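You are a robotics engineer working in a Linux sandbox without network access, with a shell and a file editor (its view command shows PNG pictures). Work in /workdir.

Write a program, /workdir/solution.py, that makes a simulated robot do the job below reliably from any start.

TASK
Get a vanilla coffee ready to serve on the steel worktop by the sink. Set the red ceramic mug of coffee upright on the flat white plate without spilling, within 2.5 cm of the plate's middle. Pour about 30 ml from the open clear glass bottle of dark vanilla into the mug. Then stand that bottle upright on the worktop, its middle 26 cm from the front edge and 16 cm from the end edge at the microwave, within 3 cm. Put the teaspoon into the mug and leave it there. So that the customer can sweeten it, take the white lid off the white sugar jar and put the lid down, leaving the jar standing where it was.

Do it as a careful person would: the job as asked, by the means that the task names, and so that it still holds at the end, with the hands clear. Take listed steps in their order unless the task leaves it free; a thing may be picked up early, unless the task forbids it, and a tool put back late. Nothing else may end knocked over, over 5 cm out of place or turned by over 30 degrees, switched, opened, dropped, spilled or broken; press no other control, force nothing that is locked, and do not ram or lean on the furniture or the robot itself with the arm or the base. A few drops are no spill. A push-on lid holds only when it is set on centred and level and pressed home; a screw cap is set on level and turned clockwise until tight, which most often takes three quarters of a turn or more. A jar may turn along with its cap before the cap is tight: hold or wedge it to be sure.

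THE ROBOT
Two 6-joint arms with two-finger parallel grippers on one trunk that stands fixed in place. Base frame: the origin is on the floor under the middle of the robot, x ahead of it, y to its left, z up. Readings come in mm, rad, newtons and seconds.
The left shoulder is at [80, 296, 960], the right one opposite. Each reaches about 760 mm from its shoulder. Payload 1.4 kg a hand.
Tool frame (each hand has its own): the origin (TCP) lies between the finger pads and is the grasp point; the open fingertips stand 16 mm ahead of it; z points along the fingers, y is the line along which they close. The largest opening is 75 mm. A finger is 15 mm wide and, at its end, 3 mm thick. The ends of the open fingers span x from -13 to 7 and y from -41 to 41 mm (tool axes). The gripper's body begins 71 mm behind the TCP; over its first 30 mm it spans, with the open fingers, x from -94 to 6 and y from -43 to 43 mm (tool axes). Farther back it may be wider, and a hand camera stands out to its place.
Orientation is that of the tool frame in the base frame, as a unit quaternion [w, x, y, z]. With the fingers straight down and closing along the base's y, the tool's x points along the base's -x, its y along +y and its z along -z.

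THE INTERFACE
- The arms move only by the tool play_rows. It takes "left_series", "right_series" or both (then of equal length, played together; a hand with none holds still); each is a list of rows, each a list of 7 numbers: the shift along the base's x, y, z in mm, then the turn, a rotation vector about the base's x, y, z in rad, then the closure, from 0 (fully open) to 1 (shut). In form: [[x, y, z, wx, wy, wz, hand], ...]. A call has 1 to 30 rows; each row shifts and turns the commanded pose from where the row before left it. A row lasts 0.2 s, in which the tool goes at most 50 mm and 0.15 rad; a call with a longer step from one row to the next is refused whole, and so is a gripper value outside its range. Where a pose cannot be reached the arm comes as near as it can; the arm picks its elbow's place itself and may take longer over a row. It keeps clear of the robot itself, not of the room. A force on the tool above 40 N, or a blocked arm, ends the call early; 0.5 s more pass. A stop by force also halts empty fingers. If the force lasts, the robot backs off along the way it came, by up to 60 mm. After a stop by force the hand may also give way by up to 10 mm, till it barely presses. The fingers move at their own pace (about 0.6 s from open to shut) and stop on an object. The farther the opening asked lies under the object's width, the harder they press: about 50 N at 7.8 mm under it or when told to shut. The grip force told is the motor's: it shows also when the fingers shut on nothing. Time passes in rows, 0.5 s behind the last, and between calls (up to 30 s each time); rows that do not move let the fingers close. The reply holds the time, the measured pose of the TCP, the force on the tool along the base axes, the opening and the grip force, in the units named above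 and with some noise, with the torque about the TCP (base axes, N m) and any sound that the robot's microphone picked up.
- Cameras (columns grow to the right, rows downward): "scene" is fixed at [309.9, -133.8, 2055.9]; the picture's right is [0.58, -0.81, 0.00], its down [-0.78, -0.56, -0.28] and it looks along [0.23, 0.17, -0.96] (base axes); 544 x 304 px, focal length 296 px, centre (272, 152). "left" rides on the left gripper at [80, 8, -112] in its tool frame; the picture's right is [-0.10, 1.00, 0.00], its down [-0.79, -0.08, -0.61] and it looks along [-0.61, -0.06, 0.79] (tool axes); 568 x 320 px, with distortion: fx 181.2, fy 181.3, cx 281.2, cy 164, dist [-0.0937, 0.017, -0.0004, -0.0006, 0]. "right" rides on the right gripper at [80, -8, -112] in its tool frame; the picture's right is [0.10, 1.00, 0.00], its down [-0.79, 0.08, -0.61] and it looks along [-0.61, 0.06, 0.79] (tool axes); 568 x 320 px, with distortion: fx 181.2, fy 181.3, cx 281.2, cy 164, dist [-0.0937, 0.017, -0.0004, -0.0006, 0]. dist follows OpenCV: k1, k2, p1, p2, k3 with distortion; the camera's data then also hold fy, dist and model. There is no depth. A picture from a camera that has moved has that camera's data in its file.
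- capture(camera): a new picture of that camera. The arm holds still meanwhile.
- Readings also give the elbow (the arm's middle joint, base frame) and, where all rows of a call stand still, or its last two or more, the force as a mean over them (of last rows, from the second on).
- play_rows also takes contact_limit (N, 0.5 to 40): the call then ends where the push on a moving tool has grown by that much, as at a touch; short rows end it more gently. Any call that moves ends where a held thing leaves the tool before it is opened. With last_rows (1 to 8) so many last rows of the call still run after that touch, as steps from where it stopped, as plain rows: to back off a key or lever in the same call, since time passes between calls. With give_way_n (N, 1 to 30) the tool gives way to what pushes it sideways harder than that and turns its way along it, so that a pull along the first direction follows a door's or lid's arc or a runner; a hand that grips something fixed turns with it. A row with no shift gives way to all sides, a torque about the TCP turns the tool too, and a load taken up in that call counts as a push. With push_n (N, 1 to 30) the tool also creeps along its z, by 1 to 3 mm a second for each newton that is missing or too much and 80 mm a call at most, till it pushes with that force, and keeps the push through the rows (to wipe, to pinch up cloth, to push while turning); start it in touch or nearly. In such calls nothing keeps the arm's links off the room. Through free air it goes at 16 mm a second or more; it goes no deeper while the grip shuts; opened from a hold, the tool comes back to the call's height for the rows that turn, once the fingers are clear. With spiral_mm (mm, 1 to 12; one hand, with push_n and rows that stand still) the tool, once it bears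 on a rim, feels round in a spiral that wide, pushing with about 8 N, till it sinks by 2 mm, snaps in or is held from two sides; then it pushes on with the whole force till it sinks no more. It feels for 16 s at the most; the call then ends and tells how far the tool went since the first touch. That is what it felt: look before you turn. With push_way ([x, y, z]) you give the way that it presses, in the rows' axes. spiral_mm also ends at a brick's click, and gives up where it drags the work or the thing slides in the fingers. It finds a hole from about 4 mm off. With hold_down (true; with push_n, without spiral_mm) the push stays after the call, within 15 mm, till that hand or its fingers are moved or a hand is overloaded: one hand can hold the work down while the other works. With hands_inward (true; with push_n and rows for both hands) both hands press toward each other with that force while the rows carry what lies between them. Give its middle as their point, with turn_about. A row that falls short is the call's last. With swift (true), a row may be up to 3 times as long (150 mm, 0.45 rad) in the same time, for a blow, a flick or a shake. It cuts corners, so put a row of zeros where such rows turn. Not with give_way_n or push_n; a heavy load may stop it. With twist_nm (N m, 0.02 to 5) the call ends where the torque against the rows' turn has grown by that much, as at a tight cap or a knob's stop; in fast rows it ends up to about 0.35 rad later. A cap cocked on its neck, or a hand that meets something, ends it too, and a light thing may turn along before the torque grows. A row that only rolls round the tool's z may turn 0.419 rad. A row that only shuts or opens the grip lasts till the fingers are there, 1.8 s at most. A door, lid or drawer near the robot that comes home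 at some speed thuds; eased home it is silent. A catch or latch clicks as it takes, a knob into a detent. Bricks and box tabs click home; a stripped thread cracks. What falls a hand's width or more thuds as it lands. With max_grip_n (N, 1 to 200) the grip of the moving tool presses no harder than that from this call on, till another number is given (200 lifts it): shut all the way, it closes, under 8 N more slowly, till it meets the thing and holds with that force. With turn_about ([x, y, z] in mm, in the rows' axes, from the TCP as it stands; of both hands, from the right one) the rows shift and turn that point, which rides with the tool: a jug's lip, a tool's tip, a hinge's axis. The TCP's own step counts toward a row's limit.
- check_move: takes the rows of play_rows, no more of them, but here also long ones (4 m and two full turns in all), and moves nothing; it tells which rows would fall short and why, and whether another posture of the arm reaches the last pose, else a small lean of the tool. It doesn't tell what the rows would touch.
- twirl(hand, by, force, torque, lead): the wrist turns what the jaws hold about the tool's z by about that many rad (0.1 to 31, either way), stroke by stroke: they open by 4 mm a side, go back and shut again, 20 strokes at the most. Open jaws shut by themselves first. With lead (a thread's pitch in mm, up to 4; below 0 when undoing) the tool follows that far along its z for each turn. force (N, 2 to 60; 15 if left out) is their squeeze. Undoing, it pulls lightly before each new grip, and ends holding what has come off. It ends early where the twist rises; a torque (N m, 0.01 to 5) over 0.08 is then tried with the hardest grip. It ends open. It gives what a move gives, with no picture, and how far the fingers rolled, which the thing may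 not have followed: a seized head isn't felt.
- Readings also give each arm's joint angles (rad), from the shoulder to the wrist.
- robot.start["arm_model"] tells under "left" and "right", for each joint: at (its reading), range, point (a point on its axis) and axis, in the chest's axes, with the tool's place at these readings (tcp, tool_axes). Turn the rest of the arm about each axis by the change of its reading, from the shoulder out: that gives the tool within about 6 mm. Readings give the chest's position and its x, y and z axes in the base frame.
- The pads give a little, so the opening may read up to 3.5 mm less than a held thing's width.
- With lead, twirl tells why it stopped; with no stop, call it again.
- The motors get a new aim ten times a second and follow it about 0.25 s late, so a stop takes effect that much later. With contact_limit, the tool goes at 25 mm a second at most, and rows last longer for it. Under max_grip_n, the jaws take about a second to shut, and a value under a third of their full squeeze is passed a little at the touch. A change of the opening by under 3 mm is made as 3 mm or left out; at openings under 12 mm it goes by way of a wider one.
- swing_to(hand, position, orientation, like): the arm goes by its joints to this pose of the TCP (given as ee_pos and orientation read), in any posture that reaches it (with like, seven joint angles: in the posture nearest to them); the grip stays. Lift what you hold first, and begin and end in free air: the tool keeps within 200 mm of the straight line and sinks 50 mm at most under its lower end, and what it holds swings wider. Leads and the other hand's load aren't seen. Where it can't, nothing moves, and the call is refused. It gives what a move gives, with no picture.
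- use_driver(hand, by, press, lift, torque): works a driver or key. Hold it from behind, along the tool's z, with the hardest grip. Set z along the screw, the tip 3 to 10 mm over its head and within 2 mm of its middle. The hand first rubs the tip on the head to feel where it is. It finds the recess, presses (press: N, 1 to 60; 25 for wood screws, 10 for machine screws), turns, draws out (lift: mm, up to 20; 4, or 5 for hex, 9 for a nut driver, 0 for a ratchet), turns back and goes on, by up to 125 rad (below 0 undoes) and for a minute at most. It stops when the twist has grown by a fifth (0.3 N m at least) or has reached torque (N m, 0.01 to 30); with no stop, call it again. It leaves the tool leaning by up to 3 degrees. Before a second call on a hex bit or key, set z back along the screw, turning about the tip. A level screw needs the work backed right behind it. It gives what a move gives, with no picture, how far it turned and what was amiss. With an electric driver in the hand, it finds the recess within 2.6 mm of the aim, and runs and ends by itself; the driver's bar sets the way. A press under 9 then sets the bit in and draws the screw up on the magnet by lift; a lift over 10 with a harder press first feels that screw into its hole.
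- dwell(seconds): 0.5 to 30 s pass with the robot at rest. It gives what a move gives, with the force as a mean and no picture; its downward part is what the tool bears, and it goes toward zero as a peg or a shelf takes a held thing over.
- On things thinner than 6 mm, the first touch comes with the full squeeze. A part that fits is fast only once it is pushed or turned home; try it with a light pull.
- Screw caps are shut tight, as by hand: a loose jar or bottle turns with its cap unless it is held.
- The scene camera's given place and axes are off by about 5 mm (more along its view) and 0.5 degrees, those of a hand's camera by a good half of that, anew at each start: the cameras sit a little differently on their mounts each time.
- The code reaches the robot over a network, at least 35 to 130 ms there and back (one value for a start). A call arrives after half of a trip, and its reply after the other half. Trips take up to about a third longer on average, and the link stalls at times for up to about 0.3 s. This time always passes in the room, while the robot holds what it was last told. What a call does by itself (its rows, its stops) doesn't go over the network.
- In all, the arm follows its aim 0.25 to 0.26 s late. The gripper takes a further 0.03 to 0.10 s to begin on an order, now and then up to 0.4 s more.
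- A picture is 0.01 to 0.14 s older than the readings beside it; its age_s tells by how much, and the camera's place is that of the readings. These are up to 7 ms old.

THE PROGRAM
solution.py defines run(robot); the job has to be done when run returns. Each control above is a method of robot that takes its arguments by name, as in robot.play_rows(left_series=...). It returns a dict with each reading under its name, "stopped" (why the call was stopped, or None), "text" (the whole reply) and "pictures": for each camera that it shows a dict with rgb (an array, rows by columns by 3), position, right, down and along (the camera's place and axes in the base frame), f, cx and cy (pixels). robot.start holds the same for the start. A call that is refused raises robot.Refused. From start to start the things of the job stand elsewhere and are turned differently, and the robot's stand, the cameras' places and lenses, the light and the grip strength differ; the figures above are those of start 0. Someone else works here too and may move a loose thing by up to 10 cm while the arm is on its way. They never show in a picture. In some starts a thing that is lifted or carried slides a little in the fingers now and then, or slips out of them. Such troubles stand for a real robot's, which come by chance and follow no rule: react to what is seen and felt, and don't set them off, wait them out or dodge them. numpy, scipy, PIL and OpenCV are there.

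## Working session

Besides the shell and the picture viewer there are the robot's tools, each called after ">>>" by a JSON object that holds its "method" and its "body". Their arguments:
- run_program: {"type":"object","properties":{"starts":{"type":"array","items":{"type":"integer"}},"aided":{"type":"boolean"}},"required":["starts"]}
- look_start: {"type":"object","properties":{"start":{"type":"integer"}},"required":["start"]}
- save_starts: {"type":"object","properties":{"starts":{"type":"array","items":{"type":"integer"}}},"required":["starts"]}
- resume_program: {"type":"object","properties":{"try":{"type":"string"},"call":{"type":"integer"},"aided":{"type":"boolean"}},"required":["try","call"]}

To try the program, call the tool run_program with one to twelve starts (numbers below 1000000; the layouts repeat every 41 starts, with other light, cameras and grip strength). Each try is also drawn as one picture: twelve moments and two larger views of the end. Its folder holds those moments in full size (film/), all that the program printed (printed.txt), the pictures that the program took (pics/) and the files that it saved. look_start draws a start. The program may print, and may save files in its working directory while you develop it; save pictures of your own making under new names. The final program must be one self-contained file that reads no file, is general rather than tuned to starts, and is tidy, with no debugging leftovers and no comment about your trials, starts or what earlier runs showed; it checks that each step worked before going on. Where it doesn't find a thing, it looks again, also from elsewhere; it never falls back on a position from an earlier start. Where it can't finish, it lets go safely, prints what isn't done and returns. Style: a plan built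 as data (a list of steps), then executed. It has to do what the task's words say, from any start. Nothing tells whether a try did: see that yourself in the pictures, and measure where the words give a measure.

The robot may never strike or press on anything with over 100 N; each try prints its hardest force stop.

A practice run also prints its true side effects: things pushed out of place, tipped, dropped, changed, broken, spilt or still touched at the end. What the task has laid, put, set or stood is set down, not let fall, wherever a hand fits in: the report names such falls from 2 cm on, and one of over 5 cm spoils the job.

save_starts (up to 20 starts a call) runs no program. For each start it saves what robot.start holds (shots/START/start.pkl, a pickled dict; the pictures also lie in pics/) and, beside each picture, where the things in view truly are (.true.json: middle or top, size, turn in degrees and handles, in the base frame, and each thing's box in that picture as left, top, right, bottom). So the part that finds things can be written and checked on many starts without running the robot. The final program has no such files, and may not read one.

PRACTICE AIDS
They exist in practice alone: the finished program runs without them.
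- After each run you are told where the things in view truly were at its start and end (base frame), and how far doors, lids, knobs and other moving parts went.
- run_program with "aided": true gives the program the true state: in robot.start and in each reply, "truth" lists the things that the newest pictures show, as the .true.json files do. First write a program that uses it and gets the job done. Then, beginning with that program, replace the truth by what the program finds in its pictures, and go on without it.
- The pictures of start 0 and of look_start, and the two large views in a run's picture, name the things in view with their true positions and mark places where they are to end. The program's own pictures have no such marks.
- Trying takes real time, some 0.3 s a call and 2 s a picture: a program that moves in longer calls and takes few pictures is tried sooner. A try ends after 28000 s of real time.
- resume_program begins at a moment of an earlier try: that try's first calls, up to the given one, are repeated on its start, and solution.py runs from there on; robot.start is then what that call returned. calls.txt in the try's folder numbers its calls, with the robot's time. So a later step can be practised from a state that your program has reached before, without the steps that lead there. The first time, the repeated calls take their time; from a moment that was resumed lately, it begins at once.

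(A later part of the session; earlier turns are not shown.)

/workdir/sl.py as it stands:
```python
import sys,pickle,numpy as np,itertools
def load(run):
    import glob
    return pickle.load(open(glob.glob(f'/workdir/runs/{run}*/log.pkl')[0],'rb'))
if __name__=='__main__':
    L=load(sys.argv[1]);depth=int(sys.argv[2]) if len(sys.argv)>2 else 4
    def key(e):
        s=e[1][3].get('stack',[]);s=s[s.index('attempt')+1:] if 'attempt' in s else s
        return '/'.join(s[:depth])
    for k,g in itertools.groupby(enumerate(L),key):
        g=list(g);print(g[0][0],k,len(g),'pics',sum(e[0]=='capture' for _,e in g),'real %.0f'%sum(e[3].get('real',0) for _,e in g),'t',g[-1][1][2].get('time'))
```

```bash
cd /workdir && cat src/e_plan.py
```

```text
# ---------------------------------------------------------------- keeping clear

COMFORT, TIGHT = 25.0, 6.0      # clearance that is ample, and the least that is accepted
NO_WAY = -1000.0                # the merit of what cannot be done
HOME = (25, -35, 90, 82, -20, 12)       # the left arm's joints when it is out of the way


def mirrored(side, joints):
    """The left arm's joints, for either arm."""
    sign = SIDES[side]
    return np.array(joints, float) * (sign, 1, 1, 1, sign, sign)


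def fittings(corner):
    """Boxes around the room's fittings as (low corner, high corner); the first is the worktop."""
    front, end = corner
    far = 3000
    return np.array([((front - 5, -far, 0), (far, far, TOP)),
                     ((front + 80, -far, 0), (far, end - 775, TOP + 6)),            # sink's rim
                     ((front + 300, end - 1120, 0), (far, end - 980, TOP + 380)),   # tap
                     ((front, -far, 0), (far, end - 1350, TOP + 300)),              # beyond the sink
                     ((front - 40, end + 15, 0), (far, far, TOP + 15)),             # trolley
                     ((front + 135, end + 90, 0), (far, far, TOP + 230)),           # microwave
                     ((front + 590, -far, 0), (far, far, far)),                     # wall
                     ((-far, -far, 0), (140, far, 905)),                            # robot's stand
                     ((-far, -40, 0), (0, 40, far))], np.float32)                   # its mast


def box_gap(points, box):
    outside = [np.maximum(low - values, values - high) for values, low, high in zip(points, *box)]
    return np.sqrt(sum(np.maximum(gap, 0) ** 2 for gap in outside)) + np.minimum(np.max(outside, 0), 0)


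def post_gap(points, post):
    x, y, top, radius = post
    beside, above = np.sqrt((points[0] - x) ** 2 + (points[1] - y) ** 2) - radius, points[2] - top
    return np.where((beside > 0) & (above > 0), np.sqrt(beside ** 2 + above ** 2), np.maximum(beside, above))


def ball_gaps(balls, others):
    """For each set of balls, its least distance from the other balls."""
    gaps = cdist(balls[..., :3].reshape(-1, 3), others[:, :3]) - others[:, 3]
    return (gaps.min(1).reshape(balls.shape[:-1]) - balls[..., 3]).min(-1)


def sight_gaps(eyes, targets, balls):
    """For each eye, by how much the balls miss its lines of sight to the targets."""
    lines = targets - eyes[:, None]
    lengths = norm(lines, axis=-1, keepdims=True)
    toward = balls[..., :3] - eyes[:, None]
    along = (lines / lengths) @ toward.swapaxes(-1, -2)
    nearest = np.clip(along, 0, lengths)
    squares = (toward ** 2).sum(-1)[:, None] - 2 * nearest * along + nearest ** 2
    return (np.sqrt(np.maximum(squares, 0)) - balls[..., None, :, 3]).min((1, 2), initial=1e3)


def posts_of(world, skip):
    """Upright cylinders around all things but the named one."""
    posts = [placed(thing.pose, thing.shape.posts()) for thing in world.things.values() if thing.name != skip]
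    if "mug" in world.things:
        posts.append(placed(world.things["mug"].pose, HANDLE_POSTS))
    return np.vstack(posts).astype(np.float32)


class Space:
    """The room that one arm has with this opening and load; the thing named by skip does not count."""

    def __init__(self, world, arm, opening, load=NO_BALLS, skip=None):
        self.arm, self.opening, self.load = arm, opening, load
        self.boxes, self.posts = fittings(world.corner), posts_of(world, skip)
        self.others = world.other(arm).balls()

    def gaps(self, joints, touching=True):
        """The clearance at each set of joints; fingers and load may be touching the worktop."""
        balls = arm_balls(self.arm.side, joints, self.opening, self.load)
        *points, radii = np.moveaxis(balls, -1, 0).astype(np.float32)
        over = 2 * (box_gap(points, self.boxes[0]) - radii)
        if touching:
            over = over[:, len(finger_balls(0)):balls.shape[1] - len(self.load)]
        gaps = np.full_like(radii, 1e3)
        for box in self.boxes[1:]:
            gaps = np.minimum(gaps, box_gap(points, box))
        for post in self.posts:
            gaps = np.minimum(gaps, post_gap(points, post))
        return np.min([(gaps - radii).min(1), over.min(1), ball_gaps(balls, self.others)], axis=0)

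    def comfort(self, poses):
        """For tool poses, the lesser of clearance and room in the joints."""
        joints, room = solve_joints(self.arm.side, poses, self.arm.offsets)
        comfort = np.where(room > 0.3, np.minimum(TIGHT + 2 * room, COMFORT), NO_WAY)
        within = np.flatnonzero(comfort > 0)
        for start in range(0, len(within), 400):
            part = within[start:start + 400]
            comfort[part] = np.minimum(comfort[part], self.gaps(joints[part]))
        return comfort

    def merit(self, ways):
        """How good each row of tool poses is: its least comfort, less a toll for a bent wrist."""
        joints, room = solve_joints(self.arm.side, ways, self.arm.offsets)
        comfort = np.where((room > 0.3).all(-1), COMFORT, NO_WAY)
        for index in range(ways.shape[-3]):
            alive = comfort >= TIGHT
            comfort[alive] = np.minimum(comfort[alive], self.comfort(ways[alive][:, index]))
        toll = np.abs(joints[..., 4:]).mean(-2) @ (0.04, 0.01)
        return np.where(comfort >= TIGHT, comfort - toll, NO_WAY)


def route(start, goal, nodes, scale, clearance, wanted, dislike):
    """The best way from start to goal through some of the nodes, as closely spaced states."""
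    least = np.clip(clearance(np.array([start, goal])).min(), -20, TIGHT) - 2

    def leg(first, second):
        return np.linspace(first, second, int(norm((second - first) * scale) / 12) + 3)[1:]

    def toll(gaps):
        return 1 + 8 * np.maximum(1 - gaps / wanted, 0) ** 2

    def cheapest(nodes, neighbours):
        """The nodes of the cheapest way from the first to the last; legs are tested as they come up."""
        lengths = cdist(nodes * scale, nodes * scale)
        near = lengths <= np.sort(lengths, axis=0)[min(neighbours, len(nodes) - 1)]
        plain = (near | near.T) * (lengths * (1 + np.add.outer(dislike(nodes), dislike(nodes)) / 2) + 20)
        tolls, tested = toll(np.maximum(clearance(nodes), 0)) / 2, set()
        costs = plain * np.add.outer(tolls, tolls)
        for _ in range(400):
            before, way = dijkstra(csr_array(costs), indices=0, return_predecessors=True)[1], [len(nodes) - 1]
            while way[0] > 0:
                way.insert(0, before[way[0]])
            if way[0] < 0:
                break
            untested = set(zip(way, way[1:])) - tested
            if not untested:
                return nodes[way]
            tested |= untested
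            for pair in untested:
                gaps = clearance(leg(*nodes[list(pair)])[:-1])
                costs[pair] = plain[pair] * toll(gaps).mean() * (gaps.min() > least)
        raise Trouble("no free way was found")

    if clearance(leg(start, goal)).min() > wanted:
        return leg(start, goal)
    way = cheapest(np.vstack([start, nodes[clearance(nodes) > TIGHT + 4][:600], goal]), 20)
    way = cheapest(way, len(way))
    return np.vstack([leg(*pair) for pair in zip(way, way[1:])])


def scattered(start, goal, spread, count):
    """Random states around the way from start to goal."""
    random = np.random.default_rng(0)
    return (start + np.clip(random.uniform(-0.3, 1.3, (count, 1)), 0, 1) * (goal - start)
            + random.normal(size=(count, len(spread))) * spread * random.uniform(0.1, 1.3, (count, 1)))


def ways_out(tool):
    """Steps upward and backward from a tool's pose, which help a route out of a tight place."""
    back, up = combos((0, 30, 70, 120), (0, 25, 60, 110, 170))
    radial = bearing(*origin(tool)[:2])
    return np.vstack([columns(-back * cos(angle), -back * sin(angle), up)[1:]
                      for angle in (bearing(*tool[:2, 2]), radial)])


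def free_route(space, goal):
    """Joints along a way for an arm that is free to turn its hand."""
    arm = space.arm
    exits = [solve_joints(arm.side, shift(*ways_out(tool).T) @ tool)[0]
             for tool in (arm.pose, tool_pose(arm.side, goal))]
    nodes = np.clip(np.vstack(exits + [scattered(arm.joints, goal, (15, 22, 22, 25, 20, 20), 900)]),
                    LOWEST + arm.offsets + (2, 2, 20, 2, 2, 2), HIGHEST + arm.offsets - (2, 2, 15, 2, 2, 2))
    return route(arm.joints, goal, nodes, np.array([8, 7, 7, 4, 3, 2]),
                 partial(space.gaps, touching=False), 50, lambda joints: np.zeros(len(joints)))


def level_route(space, goal):
    """Tool poses along a low way on which the held thing stays upright, to a pose of the tool."""
    arm = space.arm
    grasp = turn(2, -heading(arm.grasp.tool)) @ arm.grasp.tool
    ends = (arm.wanted, goal)
    first, last = (np.append(origin(tool @ inv(grasp)), heading(tool)) for tool in ends)

    def tools(states):
        return shift(*states.T[:3]) @ turn(2, states.T[3]) @ grasp
    floor = min(first[2], last[2])
    nodes = np.vstack([state + columns(*ways_out(tool).T, 0) for state, tool in zip((first, last), ends)]
                      + [scattered(first, last, (110, 110, 130, 25), 2000)])
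    nodes[:, 2] = np.maximum(nodes[:, 2], floor)
    return tools(route(first, last, nodes, np.array([1, 1, 1, 2]),
                       lambda states: space.comfort(tools(states)), 22,
                       lambda states: (states[:, 2] - floor) / 50))


# ---------------------------------------------------------------- ways to hold the things

@dataclass(frozen=True, eq=False)
class Grasp:
    """How a hand takes a thing; the poses are the tool's, in the thing's frame."""
    tool: np.ndarray
    standoff: np.ndarray    # where the last look is taken and the straight approach begins
    lifted: np.ndarray      # where the thing is lifted to, and lowered from
    opening: float
    width: tuple            # the least and the most that the shut fingers may read
    cost: float
    all_round: bool = True  # whether it fits from any side

    def moved(self, pose):
        return replace(self, tool=pose @ self.tool, standoff=pose @ self.standoff, lifted=pose @ self.lifted)

    def way(self):
        return np.concatenate([straight(self.tool, self.standoff, 4), [self.lifted]])


def side_grasp(pitch, height, ahead, back, up, width, cost, opening=WIDEST, lift=22):
    """Takes a round thing from its side, with its axis so far ahead of the TCP."""
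    tool = shift(-ahead, 0, height) @ aimed(0, pitch)
    stretched = pitch < 15
    return Grasp(tool, shift(-back, 0, up) @ tool, shift(-15 * stretched, 0, lift) @ tool, opening, width, cost)


def rim_grasp(pitch, depth, side, cost):
    """Pinches the mug's wall, one finger inside but well above the coffee."""
    chord = depth / np.tan(np.radians(pitch)) + 13 * sin(pitch)
    width = 39 - np.sqrt(35.5 ** 2 - chord ** 2 / 4)
    corner = shift(chord / 2 - 13 * sin(pitch), side * (39 - width / 2), MUG_RIM - depth)
    tool = corner @ aimed(0, pitch) @ shift(-7, 0, -16)
    return Grasp(tool, shift(-45, 0, 55) @ tool, shift(z=28) @ tool, width + 22, (1.5, width + 8), cost)


def handle_grasp(pitch, cost):
    """Pinches the upper bow of the mug's handle."""
    tool = shift(63, 0, 63) @ aimed(180, pitch)
    return Grasp(tool, shift(50, 0, 25) @ tool, shift(z=28) @ tool, 50, (4, 22), cost, False)


def spoon_grasp(pitch, yaw, along, cost):
    """Takes the spoon's handle with the fingertips on the worktop; at yaw 180 the bowl is behind."""
    tool = shift(-along) @ turn(2, yaw) @ shift(3 - 9 * (pitch > 75)) @ aimed(0, pitch) @ shift(-7, 0, -16)
    return Grasp(tool, shift(z=45) @ tool @ shift(z=-15), shift(z=28) @ tool, 30, (1.5, 15), cost, False)


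HOLDING = side_grasp(25, 50, 9, 62, 12, (55, 67), 0)
POURING = [side_grasp(pitch, height, 0, back, up, (42, 54), cost + (up > 50))
           for pitch, height, cost in ((22, 65, 0), (28, 58, 1), (17, 75, 2), (13, 83, 4))
           for back, up in ((65, 12), (35, 105))]
AT_FULL_STRETCH = [side_grasp(pitch, height, ahead, 55, 5, (34, 54), 5 + ahead / 3)
                   for pitch, height in ((10, 89), (3, 105)) for ahead in (0, 10, 18)]
BY_THE_NECK = [side_grasp(pitch, height, ahead, 50 * cos(pitch), 50 * sin(abs(pitch)), (18, 32), cost, 55)
               for pitch, height, ahead, cost in ((60, 153, 8, 3), (45, 152, 7, 3), (30, 150, 6, 4),
                                                  (10, 146, 6, 6), (-6, 143, 12, 9))]
GRASPS = {
    "mug": [rim_grasp(pitch, depth, side, cost) for side in (-1, 1)
            for pitch, depth, cost in ((50, 24, 0), (65, 24, 1), (35, 22, 2), (25, 19, 7))] +
           [handle_grasp(35, 3), handle_grasp(24, 4)],
    "bottle": POURING + AT_FULL_STRETCH + BY_THE_NECK,
    "spoon": [spoon_grasp(pitch, yaw, 85, cost) for yaw in (180, 0)
              for pitch, cost in ((90, 0), (80, 0), (70, 1), (55, 2), (42, 4))] +
             [spoon_grasp(70, 180, 100, 5), spoon_grasp(64, 180, 101, 6)],
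    "jar": [HOLDING],
    "open jar": [HOLDING],
    "lid": [side_grasp(pitch, 19, 5, 62, 25, (58, 70), cost, lift=42) for pitch, cost in ((50, 0), (42, 1), (60, 1))],
}
SPINS = turn(2, np.arange(0, 360, 7.5))
UNSPUN = np.where(np.arange(len(SPINS)), NO_WAY, COMFORT)       # merits that allow no spin


def load_balls(name, tool):
    """The balls of a held thing in the tool frame, given the tool's pose in the thing's."""
    balls = SHAPES[name].balls()
    return placed(inv(tool), np.vstack([balls, HANDLE_BALLS]) if name == "mug" else balls)


# ---------------------------------------------------------------- choosing how to do it

Choice = namedtuple("Choice", "merit arm grasp")
Pouring = namedtuple("Pouring", "merit tools lookout")      # tools: the poses for given tilts
TILTS = np.array([0, 30, 55, 75, 90, 108])      # of the bottle, from upright to emptied
RISES = (0, 60, 120)                            # how much higher it may have to begin tipping
RIM_CLEARANCE = 112                             # the spoon's rise from the mug's floor to over its rim


def blend(first, second):
    """The merit of doing two things: mostly that of the worse one."""
    return 0.85 * np.minimum(first, second) + 0.15 * np.maximum(first, second)


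def possible(merit):
    return merit > NO_WAY / 10


def reach(world, name, poses, arm, grasp):
    """How well a hand can take or leave a thing, at each of its poses and with each spin."""
    ways = poses[..., None, None, :, :] @ SPINS[:, None] @ grasp.way()
    return Space(world, arm, grasp.opening, skip=name).merit(ways)


def takings(world, name):
    """The hands and grasps that can take a thing where it is, with their merits by spin."""
    for arm, grasp in product(world.arms.values(), GRASPS[name]):
        merits = reach(world, name, world.things[name].pose, arm, grasp)
        merits = merits if grasp.all_round else np.minimum(merits, UNSPUN)
        if possible(merits.max()):
            yield merits, arm, grasp


def choose(world, name, use):
    """The best hand and grasp to take a thing; use tells their merit for what is to follow."""
    best = Choice(NO_WAY, None, None)
    for merits, arm, grasp in takings(world, name):
        merits = blend(merits, use(arm, grasp)) - grasp.cost
        if merits.max() > best.merit:
            best = Choice(merits.max(), arm, grasp.moved(SPINS[merits.argmax()]))
    return best


def free_spots(world, name, pose):
    """Poses on the worktop, the nearest first, and the spins with which a thing has room there."""
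    posts, margin = SHAPES[name].posts(), 8 if name == "spoon" else 20
    x, y = combos(np.arange(world.corner[0] + SHAPES[name].radius + margin + 7, 800, 30),
                  world.corner[1] - np.arange(0, 800, 30))
    spots = shift(x, y, TOP) @ turn(2, bearing(*pose[:2, 0]))
    spots = spots[np.argsort(apart(spots, pose))]
    own = placed(spots[:, None] @ SPINS, np.vstack([posts, HANDLE_POSTS]) if name == "mug" else posts)
    busy = np.vstack([world.kept_free] + [arm.balls() for arm in world.arms.values() if arm.held not in (None, name)])
    taken = np.vstack([posts_of(world, name), busy[busy[:, 2] < TOP + 100]])
    gaps = ball_gaps(own * (1, 1, 0, 1), taken * (1, 1, 0, 1))
    clear = (gaps > 25) & world.on_worktop(own[..., 0], own[..., 1], own[..., 3] + margin).all(-1)
    some = np.flatnonzero(clear.any(1))[:200 if name == "spoon" else 140]
    return spots[some], clear[some]


def relay(world, name, pose, firsts, use):
    """Where best to set a thing down, after one of the first takings, so as to take it anew for a use."""
    spots, clear = free_spots(world, name, pose)
    at_spots = cache(partial(reach, world, name, spots))

    def onward(use):
        best = np.full(clear.shape, NO_WAY)
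        for arm, grasp in product(world.arms.values(), GRASPS[name]):
            if possible(worth := np.max(use(arm, grasp))):
                merits = at_spots(arm, grasp)
                merits = merits.max(1, keepdims=True) if grasp.all_round else merits
                best = np.maximum(best, blend(merits, worth) - grasp.cost)
        return np.where(clear, best, NO_WAY)

    there, direct = np.full(clear.shape, NO_WAY), onward(use)
    spun = np.add.outer(range(len(SPINS)), range(len(SPINS))) % len(SPINS)
    for merits, arm, grasp in firsts:
        there = np.maximum(there, blend(merits, at_spots(arm, grasp)[:, spun]).max(2) - grasp.cost)
    merits = blend(there, direct)
    if merits.max() < 5:        # it may go better by way of two places
        merits = np.maximum(merits, blend(there, onward(lambda *how: blend(at_spots(*how), direct).max())) - 6)
    spot, spin = np.unravel_index(np.argmax(merits - apart(spots, pose)[:, None] / 100), merits.shape)
    return merits[spot, spin], spots[spot] @ SPINS[spin]


def pour_tools(mug, grasp, facing, side, rise, tilt):
    """Tool poses that tip the bottle over the mug toward a side of the hand, which keeps facing one way."""
    tipped = (turn(1, tilt) @ turn(2, side - heading(grasp.tool))
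              @ shift(z=-SHAPES["bottle"].height) @ grasp.tool)
    back = np.interp(tilt, TILTS, (105, 58, 16, 13, 12, 10))
    up = np.interp(tilt, TILTS, (100, 105, 82, 66, 57, 52)) + rise * np.interp(tilt, (20, 55), (1, 0))
    way = facing - bearing(tipped[..., 0, 2], tipped[..., 1, 2])
    return shift(*origin(mug)) @ turn(2, way) @ shift(-back, 0, MUG_RIM + up) @ tipped


def lookouts(world, arm):
    """Postures in which the arm's camera looks into the mug: merits, joints, eyes and targets."""
    yaw, pitch, roll, across, down, distance = np.random.default_rng(0).uniform(
        (-110, -10, -118, -1.15, -0.55, 140), (110, 90, 118, 1.15, 0.55, 400), (120000, 6)).T
    cameras = aimed(yaw, pitch, roll) @ arm.mount
    rays = np.einsum("nij,nj->ni", cameras[:, :3, :3], columns(across, down, 1))
    rays /= norm(rays, axis=1, keepdims=True)
    mug = origin(world.things["mug"].pose)
    cameras[:, :3, 3] = mug + (0, 0, MUG_RIM) - distance[:, None] * rays
    steep = np.degrees(np.arctan2(45 - distance * rays[:, 2], 34 + distance * norm(rays[:, :2], axis=1)))
    merits = COMFORT - (distance - 140) / 18 - ((steep - 51) / 4) ** 2
    joints, room = solve_joints(arm.side, cameras @ inv(arm.mount), arm.offsets)
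    good = np.flatnonzero((steep > 41) & (steep < 60) & (room > 3))[:1500]
    good = good[Space(world, arm, WIDEST).gaps(joints[good], touching=False) > 20]
    far_wall = np.array([(34, 0, 50), (28, 20, 50), (28, -20, 50), (35, 0, 70.0)])
    targets = placed(shift(*mug) @ turn(2, bearing(*rays[good, :2].T)), far_wall)
    hands = arm_balls(arm.side, joints[good], WIDEST)[:, :len(finger_balls(0)) + 12]
    clear = sight_gaps(origin(cameras[good]), targets, hands) > 10
    return merits[good][clear], joints[good][clear], origin(cameras[good])[clear], targets[clear]


def plan_pour(world, watching, arm, grasp):
    """The best way to pour so that the stream misses the fingers and the other hand can watch."""
    best, watcher, mug = Pouring(NO_WAY, None, None), world.other(arm), world.things["mug"].pose
    views, postures, eyes, targets = watching[watcher]
    if grasp.tool[2, 3] > 90 or norm(grasp.tool[:2, 3]) > 9 or not len(views):
        return best
    ways = np.array(combos(np.arange(-100, 101, 10), (-76, -68, -58, -45, 45, 58, 68, 76), RISES))
    tools = pour_tools(mug, grasp, *ways[..., None], TILTS)
    space = Space(world, arm, 50, load_balls("bottle", grasp.tool), "bottle")
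    space.others = arm_balls(watcher.side, mirrored(watcher.side, HOME), WIDEST)
    merits = space.merit(tools) - ways[2] / 40 - np.maximum(np.abs(ways[1]) - 58, 0) / 3
    merits[merits < merits.reshape(-1, len(RISES)).max(1).repeat(len(RISES))] = NO_WAY
    for index in np.argsort(-merits):
        some = np.flatnonzero(blend(merits[index], views) > best.merit + 1)
        if not possible(merits[index]) or not len(some):
            break
        balls = arm_balls(arm.side, solve_joints(arm.side, tools[index])[0], 50, space.load)
        sight = sight_gaps(eyes[some], targets[some], balls[2:].reshape(-1, 4))
        scores = np.where(sight > 6, views[some] - np.maximum(16 - sight, 0), NO_WAY)
        first = np.argsort(-scores)[:40]
        gaps = ball_gaps(arm_balls(watcher.side, postures[some[first]], WIDEST), balls.reshape(-1, 4))
        scores = blend(merits[index], np.where(gaps > 20, scores[first] - np.maximum(35 - gaps, 0) / 2, NO_WAY))
        if scores.max() > best.merit:
            best = Pouring(scores.max(), partial(pour_tools, mug, grasp, *ways[:, index]),
                           postures[some[first][scores.argmax()]])
    return best


def leaning(way, lean, spin):
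    """The spoon's pose in the mug's frame, its tip on the floor and its handle leaning that way."""
    return (turn(2, way) @ shift(z=MUG_FLOOR + 44) @ turn(1, lean) @ turn(2, spin)
            @ shift(z=-44 / cos(lean)) @ turn(1, 90) @ shift(-22, 0, -10))


def dippings(world, arm, grasp):
    """The merits of putting the spoon into the mug in many poses, and those poses."""
    way, lean, spin = combos(np.arange(0, 360, 15), (8, 16, 24), np.arange(0, 360, 20))
    spoons = shift(*origin(world.things["mug"].pose)) @ leaning(way, lean, spin)
    tools = spoons @ grasp.tool
    ways = np.stack([tools, shift(z=RIM_CLEARANCE / 2) @ tools, shift(z=RIM_CLEARANCE) @ tools,
                     spoons @ grasp.standoff], 1)
    return Space(world, arm, grasp.opening, skip="spoon").merit(ways), spoons


def plan_opening(world, jar):
    """Where one hand is to stand the jar and hold it, how it takes it, and how the other takes its lid."""
    places = np.concatenate([[jar], free_spots(world, "jar", jar)[0]])
    count = len(SPINS)
    best = (NO_WAY,)
    for holder, grasp in product(world.arms.values(), GRASPS["lid"]):
        puller, grasp = world.other(holder), grasp.moved(shift(z=LID_SEAT))
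        holds = reach(world, "jar", places, holder, HOLDING)
        pulls = reach(world, "jar", places, puller, grasp)
        holds[1:] = blend(holds[1:], holds[0].max()) - apart(places[1:], jar)[:, None] / 50 - 10
        for across in count // 2 + np.arange(-2, 3):
            merits = blend(holds, np.roll(pulls, -across, 1)) - grasp.cost - (across - count // 2) ** 2
            place, spin = np.unravel_index(merits.argmax(), merits.shape)
            first = SPINS[holds[0].argmax() if place else spin]
            if merits.max() > best[0]:
                best = (merits.max(), places[place] @ SPINS[spin] @ inv(first),
                        Choice(merits.max(), holder, HOLDING.moved(first)),
                        Choice(merits.max(), puller, grasp.moved(first @ SPINS[across])))
    if not possible(best[0]):
        raise Trouble("the two hands cannot meet at the jar")
    return best[1:]
```

```bash
cd /workdir && cat src/a_geo.py src/z_dev.py; cat tr.py pv.py ev.py ed.py
```

```text
"""Gets a vanilla coffee ready to serve: mug on the plate, vanilla, spoon, sugar jar opened.

Lengths are in mm and angles in degrees. A pose is a 4 x 4 matrix in the base frame, and
most functions take whole arrays of poses. A ball is a row (x, y, z, radius).
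"""
from collections import Counter, namedtuple
from dataclasses import dataclass, replace
from functools import cache, partial
from itertools import accumulate, product

import cv2
import numpy as np
from numpy.linalg import inv, norm
from scipy import ndimage
from scipy.sparse import csr_array
from scipy.sparse.csgraph import dijkstra
from scipy.spatial.distance import cdist
from scipy.spatial.transform import Rotation


class Trouble(Exception):
    """Something did not go as planned; the step may be tried again."""


# ---------------------------------------------------------------- geometry

def sin(angle):
    return np.sin(np.radians(angle))


def cos(angle):
    return np.cos(np.radians(angle))


def bearing(x, y):
    return np.degrees(np.arctan2(y, x))


def wrap(angle):
    return (angle + 180) % 360 - 180


def columns(*values):
    return np.stack(np.broadcast_arrays(*values), -1).astype(float)


def combos(*ranges):
    """Every combination of the ranges' values, as one flat array per range."""
    return [values.ravel() for values in np.meshgrid(*ranges, indexing="ij")]


def turn(axis, angle):
    """Poses that turn about x, y or z (axis 0, 1 or 2)."""
    pose = np.tile(np.eye(4), np.shape(angle) + (1, 1))
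    i, j = (axis + 1) % 3, (axis + 2) % 3
    pose[..., i, i] = pose[..., j, j] = cos(angle)
    pose[..., j, i] = sin(angle)
    pose[..., i, j] = -sin(angle)
    return pose


def shift(x=0, y=0, z=0):
    offset = columns(x, y, z)
    pose = np.tile(np.eye(4), offset.shape[:-1] + (1, 1))
    pose[..., :3, 3] = offset
    return pose


def twist(vector):
    """The pose that turns by a rotation vector."""
    pose = np.eye(4)
    pose[:3, :3] = Rotation.from_rotvec(np.array(vector, float), degrees=True).as_matrix()
    return pose


def rotation_between(first, second):
    """The rotation vectors, about the base's axes, that lead from first to second."""
    change = second[..., :3, :3] @ first[..., :3, :3].swapaxes(-1, -2)
    return Rotation.from_matrix(change).as_rotvec(degrees=True)


def origin(pose):
    return pose[..., :3, 3]


def apart(first, second):
    """The level distance between poses."""
    return norm((origin(first) - origin(second))[..., :2], axis=-1)


def heading(tool):
    """Which way a hand with level jaws faces."""
    return bearing(tool[..., 1, 1], -tool[..., 0, 1])


def placed(pose, points):
    """Points or balls that are given in a pose's frame, in the base frame."""
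    moved = points[..., :3] @ pose[..., :3, :3].swapaxes(-1, -2) + pose[..., None, :3, 3]
    rest = np.broadcast_to(points[..., 3:], moved.shape[:-1] + (points.shape[-1] - 3,))
    return np.concatenate([moved, rest], -1)


def straight(first, second, count=9):
    """Poses evenly along the straight way from one pose to another."""
    spin, step = rotation_between(first, second), origin(second) - origin(first)
    shares = np.linspace(0, 1, count)
    poses = np.array([twist(share * spin) @ first for share in shares])
    poses[:, :3, 3] = origin(first) + shares[:, None] * step
    return poses


def aimed(yaw, pitch, roll=0):
    """Tool orientations: pitch 0 is level, 90 is down; at roll 0 the camera hangs below."""
    return turn(2, yaw) @ turn(1, pitch) @ turn(0, roll) @ turn(1, 90)


# ---------------------------------------------------------------- the arms' build

SIDES = {"left": 1, "right": -1}
LOWEST = np.array([-147.8, -88.0, 2.0, -88.0, -88.0, -118.0])
HIGHEST = np.array([147.8, 118.0, 175.0, 88.0, 88.0, 118.0])
LINKS = (shift(), shift(20), shift(z=264) @ turn(1, -90), shift(245, 0, 60), shift(74), shift())
FLANGE = turn(1, 90) @ shift(44, 0, 166.3)
JOINT_AXES = (2, 1, 1, 1, 2, 0)
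WIDEST = 75.0
NO_BALLS = np.zeros((0, 4))


def arm_base(side):
    return np.array([60.0, 300.0 * SIDES[side], 960.0])


def joint_frames(side, joints):
    """The poses of the six joints and of the tool."""
    frames = [shift(*arm_base(side))]
    for index, (link, axis) in enumerate(zip(LINKS, JOINT_AXES)):
        frames.append(frames[-1] @ link @ turn(axis, joints[..., index]))
    return frames[1:] + [frames[-1] @ FLANGE]


def tool_pose(side, joints):
    return joint_frames(side, joints)[-1]


def solve_joints(side, pose, offsets=0):
    """The joints for tool poses, and how far they lie inside their limits (below 0: no way)."""
    wrist = pose @ inv(FLANGE)
    x, y, z = np.moveaxis(origin(wrist) - arm_base(side), -1, 0)
    swing = bearing(x, y)
    rest = turn(2, -swing) @ wrist
    pitch = bearing(rest[..., 0, 0], -rest[..., 2, 0])
    yaw = np.degrees(np.arcsin(np.clip(rest[..., 1, 0], -1, 1)))
    roll = bearing(rest[..., 1, 1], -rest[..., 1, 2])
    out, up = np.hypot(x, y) - 20 - 74 * cos(pitch), z + 74 * sin(pitch)
    upper, fore, span = 264, np.hypot(245, 60), np.hypot(out, up)
    bend = np.clip((upper ** 2 + span ** 2 - fore ** 2) / (2 * upper * span), -1, 1)
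    shoulder = bearing(up, out) - np.degrees(np.arccos(bend))
    slope = bearing(out - upper * sin(shoulder), upper * cos(shoulder) - up) + bearing(245, 60)
    joints = columns(swing, shoulder, slope - shoulder + 90, pitch - slope, yaw, roll)
    room = np.minimum(joints - offsets - LOWEST, HIGHEST - joints + offsets).min(-1)
    return joints, np.minimum(room, upper + fore - span)


def finger_balls(opening):
    outline = [(5, 14, 3), (-4, 14, 3), (4, 0, 6), (-17, 0, 6), (2, -18, 10), (-15, -18, 10),
               (-33, -18, 10), (-1, -36, 16), (-25, -36, 16), (-48, -36, 16), (-70, -50, 14),
               (-89, -57, 14), (-5, -57, 24), (-38, -57, 24), (-10, -82, 30), (-48, -82, 30)]
    return np.array([(x, sign * (opening + thick) / 2, z, thick / 2 + 1)
                     for sign in (-1, 1) for x, z, thick in outline])


def palm_balls(side):
    """The gripper's body, motor and camera, in the tool frame."""
    plate = [(x, y, -80, 13) for x in (-84, -57, -30, -4) for y in (-33, 0, 33)]
    motor = [(-44, 0, -110, 30), (-44, 0, -140, 32), (-44, 0, -166, 36), (-85, 0, -95, 15)]
    camera = [(86, 8 * SIDES[side], -124, 16), (50, 0, -126, 8), (20, 0, -126, 8)]
    return np.array(plate + motor + camera, float)


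def arm_balls(side, joints, opening, extra=NO_BALLS):
    """Balls that fill the fingers, the palm, the links and whatever else rides on the tool."""
    frames = joint_frames(side, joints)
    upper = np.array([(0, 0, z, 40.0) for z in (90, 150, 210, 264)])
    fore = np.array([(x, 0, 55, 38.0) for x in (0, 50, 100, 150, 200, 245)])
    return np.concatenate([
        placed(frames[6], np.vstack([finger_balls(opening), palm_balls(side)])),
        placed(frames[1], upper), placed(frames[2], fore),
        placed(frames[3], np.array([(30, 0, 10, 38.0), (70, 0, 45, 38.0), (70, 0, 85, 40.0)])),
        placed(frames[6], extra)], -2)


import pickle as _pickle, time as _time, traceback as _tb
class _Recorder:
    def __init__(self, robot):
        self.robot, self.Refused, self.start = robot, robot.Refused, robot.start
        self.log = [("start", {}, self._pack(robot.start), {})]
    def _pack(self, reply):
        out = dict(reply)
        out["pictures"] = {c: {**p, "rgb": cv2.imencode(".png", np.ascontiguousarray(p["rgb"]))[1].tobytes()} for c, p in (reply.get("pictures") or {}).items()}
        return out
    def __getattr__(self, name):
        def call(**kw):
            t = _time.time()
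            reply = getattr(self.robot, name)(**kw)
            self.log.append((name, kw, self._pack(reply), dict(_tag(), real=_time.time() - t)))
            return reply
        return call
def _tag():
    import sys
    f = sys._getframe(2); names = []; info = {}
    while f:
        names.append(f.f_code.co_name)
        if f.f_code.co_name == "play" and "self" in f.f_locals:
            a = f.f_locals["self"]
            info.update(side=a.side, aim=np.array(f.f_locals["commands"][-1]), before=np.array(a.command), lead=np.array(a.lead), offsets=a.offsets.copy(),
                        held=a.held, pull=a.pull, trim=a.trim.copy(), target=np.array(a.target), gap=a.gap,
                        grasp=a.grasp and a.grasp.tool)
        if f.f_code.co_name == "attempt":
            j = f.f_locals["job"]; w = j.world
            info.update(things={n: (t.pose.copy(), t.seen) for n, t in w.things.items()}, corner=w.corner,
                        errors={n: c.errors.copy() for n, c in w.cameras.items()}, poured=j.poured,
                        arms={s: dict(held=a.held, grasp=a.grasp and a.grasp.tool, joints=a.joints, opening=a.opening) for s, a in w.arms.items()})
        if f.f_code.co_name in ("pour", "dose"):
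            info.update({k: f.f_locals[k] for k in ("tilt", "watched") if k in f.f_locals})
        f = f.f_back
    info["stack"] = [n for n in names[::-1] if not n.startswith(("<", "_"))]
    return info
_run = run
def run(robot):
    rec = _Recorder(robot); t = _time.time(); c = _time.process_time()
    try:
        _run(rec)
    except Exception:
        print(_tb.format_exc()[-900:])
    finally:
        _pickle.dump(rec.log, open("log.pkl", "wb"))
        print("calls", len(rec.log), "real %.0f cpu %.0f" % (_time.time() - t, _time.process_time() - c))
"""trace of calls: python tr.py RUN a b"""
from dv import *
from sl import load
def trace(L,a,b):
    for i,(n,kw,o,t) in list(enumerate(L))[a:b]:
        s=t.get('stack',[]);s=s[s.index('attempt')+2:-1] if 'attempt' in s else s
        s='/'.join(x[:7] for x in s if x not in('follow','glide','slide','stand','holding','call','play'))
        if n=='capture': print(i,s,kw['camera']);continue
        if 'side' not in t: continue
        sd=t['side'];A=Arm.__new__(Arm);A.side=sd;A.readings=o;A.offsets=t['offsets']
        T=tool_pose(sd,t['target']);P=A.pose;C=tool_pose(sd,t['aim']+A.misreading(t['aim']))
        print(i,s,sd[0],len(kw[sd+'_series']),'P',origin(P).round(),'miss',(origin(P)-origin(T)).round(),rotation_between(T,P).round(),'cmd-P',(origin(C)-origin(P)).round(),'op %.1f'%A.opening,'F',np.round(o[sd+'_contact_force']),'pull',t['pull'],'STOP' if o['stopped'] else '')
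if __name__=='__main__': trace(load(sys.argv[1]),int(sys.argv[2]),int(sys.argv[3]))
"""pictures of a run with the world's overlay: python pv.py RUN cols scale idx..."""
from dv import *
import glob
def rl2(run): return rlog(glob.glob(f'/workdir/runs/{run}*/log.pkl')[0].split('/')[-2])
def state(L,i):
    """world and view as they were at call i (a capture)"""
    rd=dict(L[0][2]);arms={s:Arm(None,s,rd) for s in SIDES};f=Feed();w=World(f,arms)
    for n,kw,o,t in L[1:i+1]:
        if n!='capture': rd.update(o)
    n,kw,o,t=L[i]
    for k,c in w.cameras.items(): c.correct(t['errors'][k])
    for s,a in arms.items():
        d=t['arms'][s];a.held=d['held'];a.grasp=None if d['grasp'] is None else Grasp(d['grasp'],None,None,0,(0,99),0)
    w.corner=t['corner']
    for k,(p,s) in t['things'].items(): w.put(k,p,s)
    f.o=o
    return w,(w.take(kw['camera']) if n=='capture' else None)
def overlay(L,i,scale=1,plain=False):
    w,v=state(L,i);items=[(t.shape,t.pose) for t in w.things.values()]+[(SHAPES[a.held],a.held_pose) for a in w.arms.values() if a.held]
    return np.ascontiguousarray(draw(v,[] if plain else items,scale=scale))
if __name__=='__main__':
    L=rl2(sys.argv[1]);ix=[int(x) for x in sys.argv[4:]]
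    cv2.imwrite('v/a.png',mont([overlay(L,abs(i),float(sys.argv[3]),i<0) for i in ix],int(sys.argv[2]),ix))
"""index of captures / events: python ev.py RUN [substr]"""
from sl import load
import sys,itertools
L=load(sys.argv[1]);sub=sys.argv[2] if len(sys.argv)>2 else ''
def key(e):
    s=e[1][3].get('stack',[]);s=s[s.index('attempt')+1:] if 'attempt' in s else s
    return '/'.join(x[:8] for x in s if x not in('follow','slide','play','call','take','holding','stand','proceed','look','settle','shift_to'))
for k,g in itertools.groupby(enumerate(L),key):
    g=list(g)
    if sub in k: print(g[0][0],k,' '.join((str(i)+e[1]['camera'][0]) if e[0]=='capture' else '.' for i,e in g))
def sub(path,*pairs):
    s=open('/workdir/'+path).read()
    for a,b in zip(pairs[::2],pairs[1::2]):
        assert s.count(a)==1,(path,a,s.count(a))
        s=s.replace(a,b)
    open('/workdir/'+path,'w').write(s)
def between(path,a,b,new):
    s=open('/workdir/'+path).read();assert s.count(a)==1,(a,s.count(a));i=s.index(a);j=s.index(b,i+1) if b else len(s)
    open('/workdir/'+path,'w').write(s[:i]+new+s[j:])
```

```bash
cd /workdir && python tr.py 018_start83 178 212; cat runs/018_start83/printed.txt; ls runs/018_start83 runs/018_start83/film | head -40
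```

```text
178 let_go/shift_t r 7 P [ 509.  -70. 1060.] miss [ 0.  0. -0.] [ 0. -0.  0.] cmd-P [-3. -2.  1.] op 30.1 F [ 1.  2. -0.] pull 0.0 
179 park/travel/proceed r 17 P [ 225. -326. 1167.] miss [-2. -1.  1.] [ 0. -1. -0.] cmd-P [-1.  2.  2.] op 75.0 F [ 2.  3. -5.] pull 0.0 
180 look scene
181 look left
182 look right
183 close_o/travel/proceed r 15 P [ 446.  -13. 1066.] miss [-3.  5. -5.] [-0.  1. -0.] cmd-P [ 1.  1. -5.] op 75.0 F [2. 2. 3.] pull 0.0 
184 close_o/travel/proceed/look right
185 close_o/travel/proceed r 5 P [ 416.   75. 1036.] miss [-2.  1. -2.] [-0.  0. -0.] cmd-P [-0.  2. -6.] op 75.0 F [2. 0. 3.] pull 0.0 
186 close_o/travel/proceed/look right
187 close_o/travel/proceed r 5 P [418. 125. 971.] miss [-2.  1. -1.] [0. 0. 0.] cmd-P [ 2.  4. -0.] op 75.0 F [-3. -5. -0.] pull 0.0 
188 close_o/travel/proceed/look right
189 close_o/shift_t r 5 P [437. 152. 967.] miss [ 0.  1. -0.] [ 0. -0.  0.] cmd-P [-0.  2. -3.] op 75.0 F [-4. -6. -1.] pull 0.0 
190 close_o/shift_t r 6 P [457. 173. 961.] miss [ 1. -2.  0.] [ 0. -0. -0.] cmd-P [-2.  4. -4.] op 75.0 F [-4. -4. -0.] pull 0.0 
191 close_o/grip r 2 P [459. 178. 969.] miss [3. 3. 8.] [ 1. -1. -0.] cmd-P [ -4.  -0. -12.] op 48.1 F [-2. -3. -1.] pull 0.0 
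192 park/let_go/relax r 3 P [462. 175. 969.] miss [ 3. -2.  0.] [ 0. -0. -0.] cmd-P [-2.  2. -1.] op 48.1 F [1. 2. 1.] pull 0.0 
193 park/let_go/grip r 2 P [461. 176. 970.] miss [ 3. -1.  1.] [ 0. -0. -0.] cmd-P [-1.  1. -1.] op 75.0 F [2. 1. 1.] pull 0.0 
194 park/let_go/shift_t r 9 P [423. 126. 976.] miss [ 0. -1. -4.] [-0.  0. -0.] cmd-P [-0. -1.  8.] op 75.0 F [ 4.  6. -1.] pull 0.0 
195 park/travel/proceed r 21 P [ 227. -323. 1168.] miss [-1.  1.  2.] [-0. -1.  0.] cmd-P [-3.  0.  1.] op 75.0 F [1. 0. 1.] pull 0.0 
196 look scene
197 look left
198 look right
199 close_o/travel/proceed r 15 P [ 446.  -21. 1063.] miss [-1. -3. -9.] [-1.  1. -0.] cmd-P [ 2.  4. -2.] op 75.0 F [-2. -3.  0.] pull 0.0 
200 close_o/travel/proceed/look right
201 close_o/travel/proceed/look scene
202 close_o/travel/proceed r 5 P [ 419.   76. 1037.] miss [ 2.  2. -1.] [ 0.  0. -0.] cmd-P [-2.  1. -6.] op 75.0 F [ 1. -1.  2.] pull 0.0 
203 close_o/travel/proceed/look right
204 close_o/travel/proceed r 5 P [417. 123. 971.] miss [-3. -1. -1.] [0. 0. 0.] cmd-P [3. 5. 1.] op 75.0 F [-3. -5.  1.] pull 0.0 
205 close_o/travel/proceed/look right
206 close_o/shift_t r 6 P [440. 149. 968.] miss [ 2. -1.  2.] [ 0. -0.  0.] cmd-P [-1.  4. -4.] op 75.0 F [-4. -6. -1.] pull 0.0 
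207 close_o/shift_t r 6 P [457. 176. 961.] miss [-1.  1.  1.] [ 0. -0.  0.] cmd-P [ 0.  2. -5.] op 75.0 F [-5. -8. -2.] pull 0.0 
208 close_o/grip r 2 P [460. 180. 969.] miss [2. 5. 9.] [ 1. -1.  0.] cmd-P [ -3.  -1. -13.] op 47.5 F [-4. -4. -0.] pull 0.0 
209 park/let_go/relax r 3 P [459. 180. 970.] miss [-0.  1.  1.] [0. 0. 0.] cmd-P [-1.  2.  4.] op 47.5 F [2. 2. 0.] pull 0.0 
210 park/let_go/grip r 2 P [459. 180. 970.] miss [-0.  1.  1.] [ 0.  0. -0.] cmd-P [-1.  2.  4.] op 74.5 F [2. 2. 0.] pull 0.0 
211 park/let_go/shift_t r 9 P [421. 130. 978.] miss [-0. -1. -2.] [-0.  0.  0.] cmd-P [ 0. -1.  7.] op 74.5 F [ 2.  5. -0.] pull 0.0 
Trouble (take the lid off the sugar jar): the fingers have missed the jar
Trouble (take the lid off the sugar jar): the fingers have missed the jar
Trouble (take the lid off the sugar jar): the fingers have missed the jar
Trouble (take the lid off the sugar jar): the fingers have missed the jar
Trouble (take the lid off the sugar jar): the fingers have missed the jar
Trouble (take the lid off the sugar jar): the fingers have missed the jar
Not done: take the lid off the sugar jar; put the lid down
calls 302 real 1222 cpu 60
runs/018_start83:
calls.txt
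film
film.png
log.pkl
pics
printed.txt
solution.py

runs/018_start83/film:
00_0s.png
01_40s.png
02_74s.png
03_102s.png
04_158s.png
05_214s.png
06_282s.png
07_325s.png
08_362s.png
09_401s.png
10_420s.png
11_423s.png
```

```bash
cd /workdir && for r in 85 90 91; do echo == $r; cat runs/018_start$r/printed.txt; python ev.py 018_start$r | awk '/open_jar|lay_lid|return_j/' | head -70; done 2>&1 | cut -c1-110
```

```text
== 85
Trouble (take the lid off the sugar jar): something has been moved
Trouble (take the lid off the sugar jar): something has been moved
Trouble (take the lid off the sugar jar): something has been moved
Trouble (take the lid off the sugar jar): something has been moved
Trouble (take the lid off the sugar jar): something has been moved
All is done.
calls 396 real 1798 cpu 60
182 open_jar/close_on/travel . 183r . 185r 186s . 188r 189s
190 open_jar/close_on . . . . . .
196 open_jar/close_on/grip .
197 open_jar/lower/carry/lift .
198 open_jar/lower/carry . . .
201 open_jar/lower/touch_do . .
203 open_jar/relax .
204 open_jar/close_on/travel . 205l 206s 207r
216 open_jar/close_on/travel . 217r . 219r . 221r 222s
223 open_jar/close_on . .
225 open_jar/close_on/grip .
226 open_jar/close_on/travel . 227l . 229l . 231l 232s 233r
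242 open_jar/close_on/travel . 243r . 245r . 247r 248s
249 open_jar/close_on . .
251 open_jar/close_on/grip .
252 open_jar/close_on/travel . 253l . 255l . 257l 258s 259r
268 open_jar/close_on/travel . 269r . 271r 272s . 274r 275s
276 open_jar/close_on . . . .
280 open_jar/close_on/grip .
281 open_jar/close_on/travel . 282l . 284l . 286l 287s 288r
297 open_jar/close_on/travel . 298r . 300r . 302r 303s
304 open_jar/close_on . .
306 open_jar/close_on/grip .
307 open_jar/close_on/travel . 308l . 310l . 312l 313s 314r
323 open_jar/close_on/travel . 324r . 326r . 328r 329s
330 open_jar/close_on . . . . .
335 open_jar/close_on/grip .
336 open_jar/close_on/travel . 337l . 339l . 341l
342 open_jar/close_on . .
344 open_jar/close_on/grip .
345 open_jar/pull_lid/bear . . .
348 open_jar/pull_lid . .
350 open_jar/let_go/relax .
351 open_jar/let_go/grip .
352 open_jar/let_go .
357 lay_lid/put_asid/set_down/lower/carry . . .
360 lay_lid/put_asid/set_down/lower/touch_do . .
362 lay_lid/put_asid/set_down/let_go/relax .
363 lay_lid/put_asid/set_down/let_go/grip .
364 lay_lid/put_asid/set_down/let_go .
365 lay_lid/put_asid/review/park/travel .
366 lay_lid/put_asid/review 366s 367l 368r
372 return_j/pick/close_on/travel . 373r . 375r . 377r
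378 return_j/pick/close_on . . .
381 return_j/pick/close_on/grip .
382 return_j/pick/lift .
383 return_j/set_down/lower/carry . . .
386 return_j/set_down/lower/touch_do . . .
389 return_j/set_down/let_go/relax .
390 return_j/set_down/let_go/grip .
391 return_j/set_down/let_go .
== 90
Trouble (take the lid off the sugar jar): something has been moved
Trouble (take the lid off the sugar jar): something has been moved
Trouble (leave the jar where it was): the open jar has left the fingers
All is done.
calls 365 real 1717 cpu 51
234 open_jar/close_on/travel . 235l . 237l . 239l
240 open_jar/close_on . .
242 open_jar/close_on/grip .
243 open_jar/lower/carry/lift . .
245 open_jar/lower/carry . .
247 open_jar/lower/touch_do . .
249 open_jar/relax .
250 open_jar/close_on/travel . 251r . 253r 254s 255l
264 open_jar/close_on/travel . 265l 266s . 268l . 270l
271 open_jar/close_on . . . . . . .
278 open_jar/close_on/grip .
279 open_jar/close_on/travel . 280r . 282r . 284r 285s 286l
295 open_jar/close_on/travel . 296l 297s 298r . 300l . 302l
303 open_jar/close_on . . . . . .
309 open_jar/close_on/grip .
310 open_jar/close_on/travel . 311r . 313r . 315r
316 open_jar/close_on . .
318 open_jar/close_on/grip .
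319 open_jar/pull_lid/bear . .
321 open_jar/pull_lid . .
323 open_jar/let_go/relax .
324 open_jar/let_go/grip .
325 open_jar/let_go .
330 lay_lid/put_asid/set_down/lower/carry . . .
333 lay_lid/put_asid/set_down/lower/touch_do . . .
336 lay_lid/put_asid/set_down/let_go/relax .
337 lay_lid/put_asid/set_down/let_go/grip .
338 lay_lid/put_asid/set_down/let_go .
339 lay_lid/put_asid/review/park/travel .
340 lay_lid/put_asid/review 340s 341l 342r
346 return_j/pick/close_on/travel . 347l . 349l . 351l
352 return_j/pick/close_on . .
354 return_j/pick/close_on/grip .
355 return_j/pick/lift .
356 return_j/set_down/lower/carry . .
== 91
Trouble (pour 30 ml of vanilla into the mug): the bottle does not show from close by
Trouble (pour 30 ml of vanilla into the mug): the bottle does not show from close by
Trouble (pour 30 ml of vanilla into the mug): the bottle does not show from close by
Trouble (pour 30 ml of vanilla into the mug): the bottle does not show from close by
Trouble (pour 30 ml of vanilla into the mug): the bottle does not show from close by
Trouble (pour 30 ml of vanilla into the mug): the bottle does not show from close by
Trouble (stand the bottle in its place): the bottle does not show from close by
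Trouble (put the teaspoon into the mug): something has been moved
Trouble (take the lid off the sugar jar): the right arm was stopped: stopped in row 2 (right hand): the held t
Not done: pour 30 ml of vanilla into the mug
calls 334 real 1331 cpu 119
249 open_jar/close_on/travel . 250r . 252r 253s . 255r
256 open_jar/close_on . .
258 open_jar/close_on/grip .
266 open_jar/close_on/travel . 267r . 269r 270s . 272r
273 open_jar/close_on . .
275 open_jar/close_on/grip .
276 open_jar/lower/carry/lift . .
278 open_jar/lower/carry .
279 open_jar/lower/touch_do . .
281 open_jar/relax .
282 open_jar/close_on/travel . 283l 284s 285r . 287l 288s 289r . 291l 292s 293r
294 open_jar/close_on . . . . .
299 open_jar/close_on/grip .
300 open_jar/pull_lid/bear .
301 open_jar/pull_lid .
302 open_jar/relax .
306 lay_lid/put_asid/set_down/lower/carry . . .
309 lay_lid/put_asid/set_down/lower/touch_do . .
311 lay_lid/put_asid/set_down/let_go/relax .
312 lay_lid/put_asid/set_down/let_go/grip .
313 lay_lid/put_asid/set_down/let_go .
314 lay_lid/put_asid/review/park/travel .
315 lay_lid/put_asid/review 315s 316l 317r
321 return_j/set_down/lower/carry/lift .
322 return_j/set_down/lower/carry . .
324 return_j/set_down/lower/touch_do . . .
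327 return_j/set_down/let_go/relax .
328 return_j/set_down/let_go/grip .
329 return_j/set_down/let_go .
```

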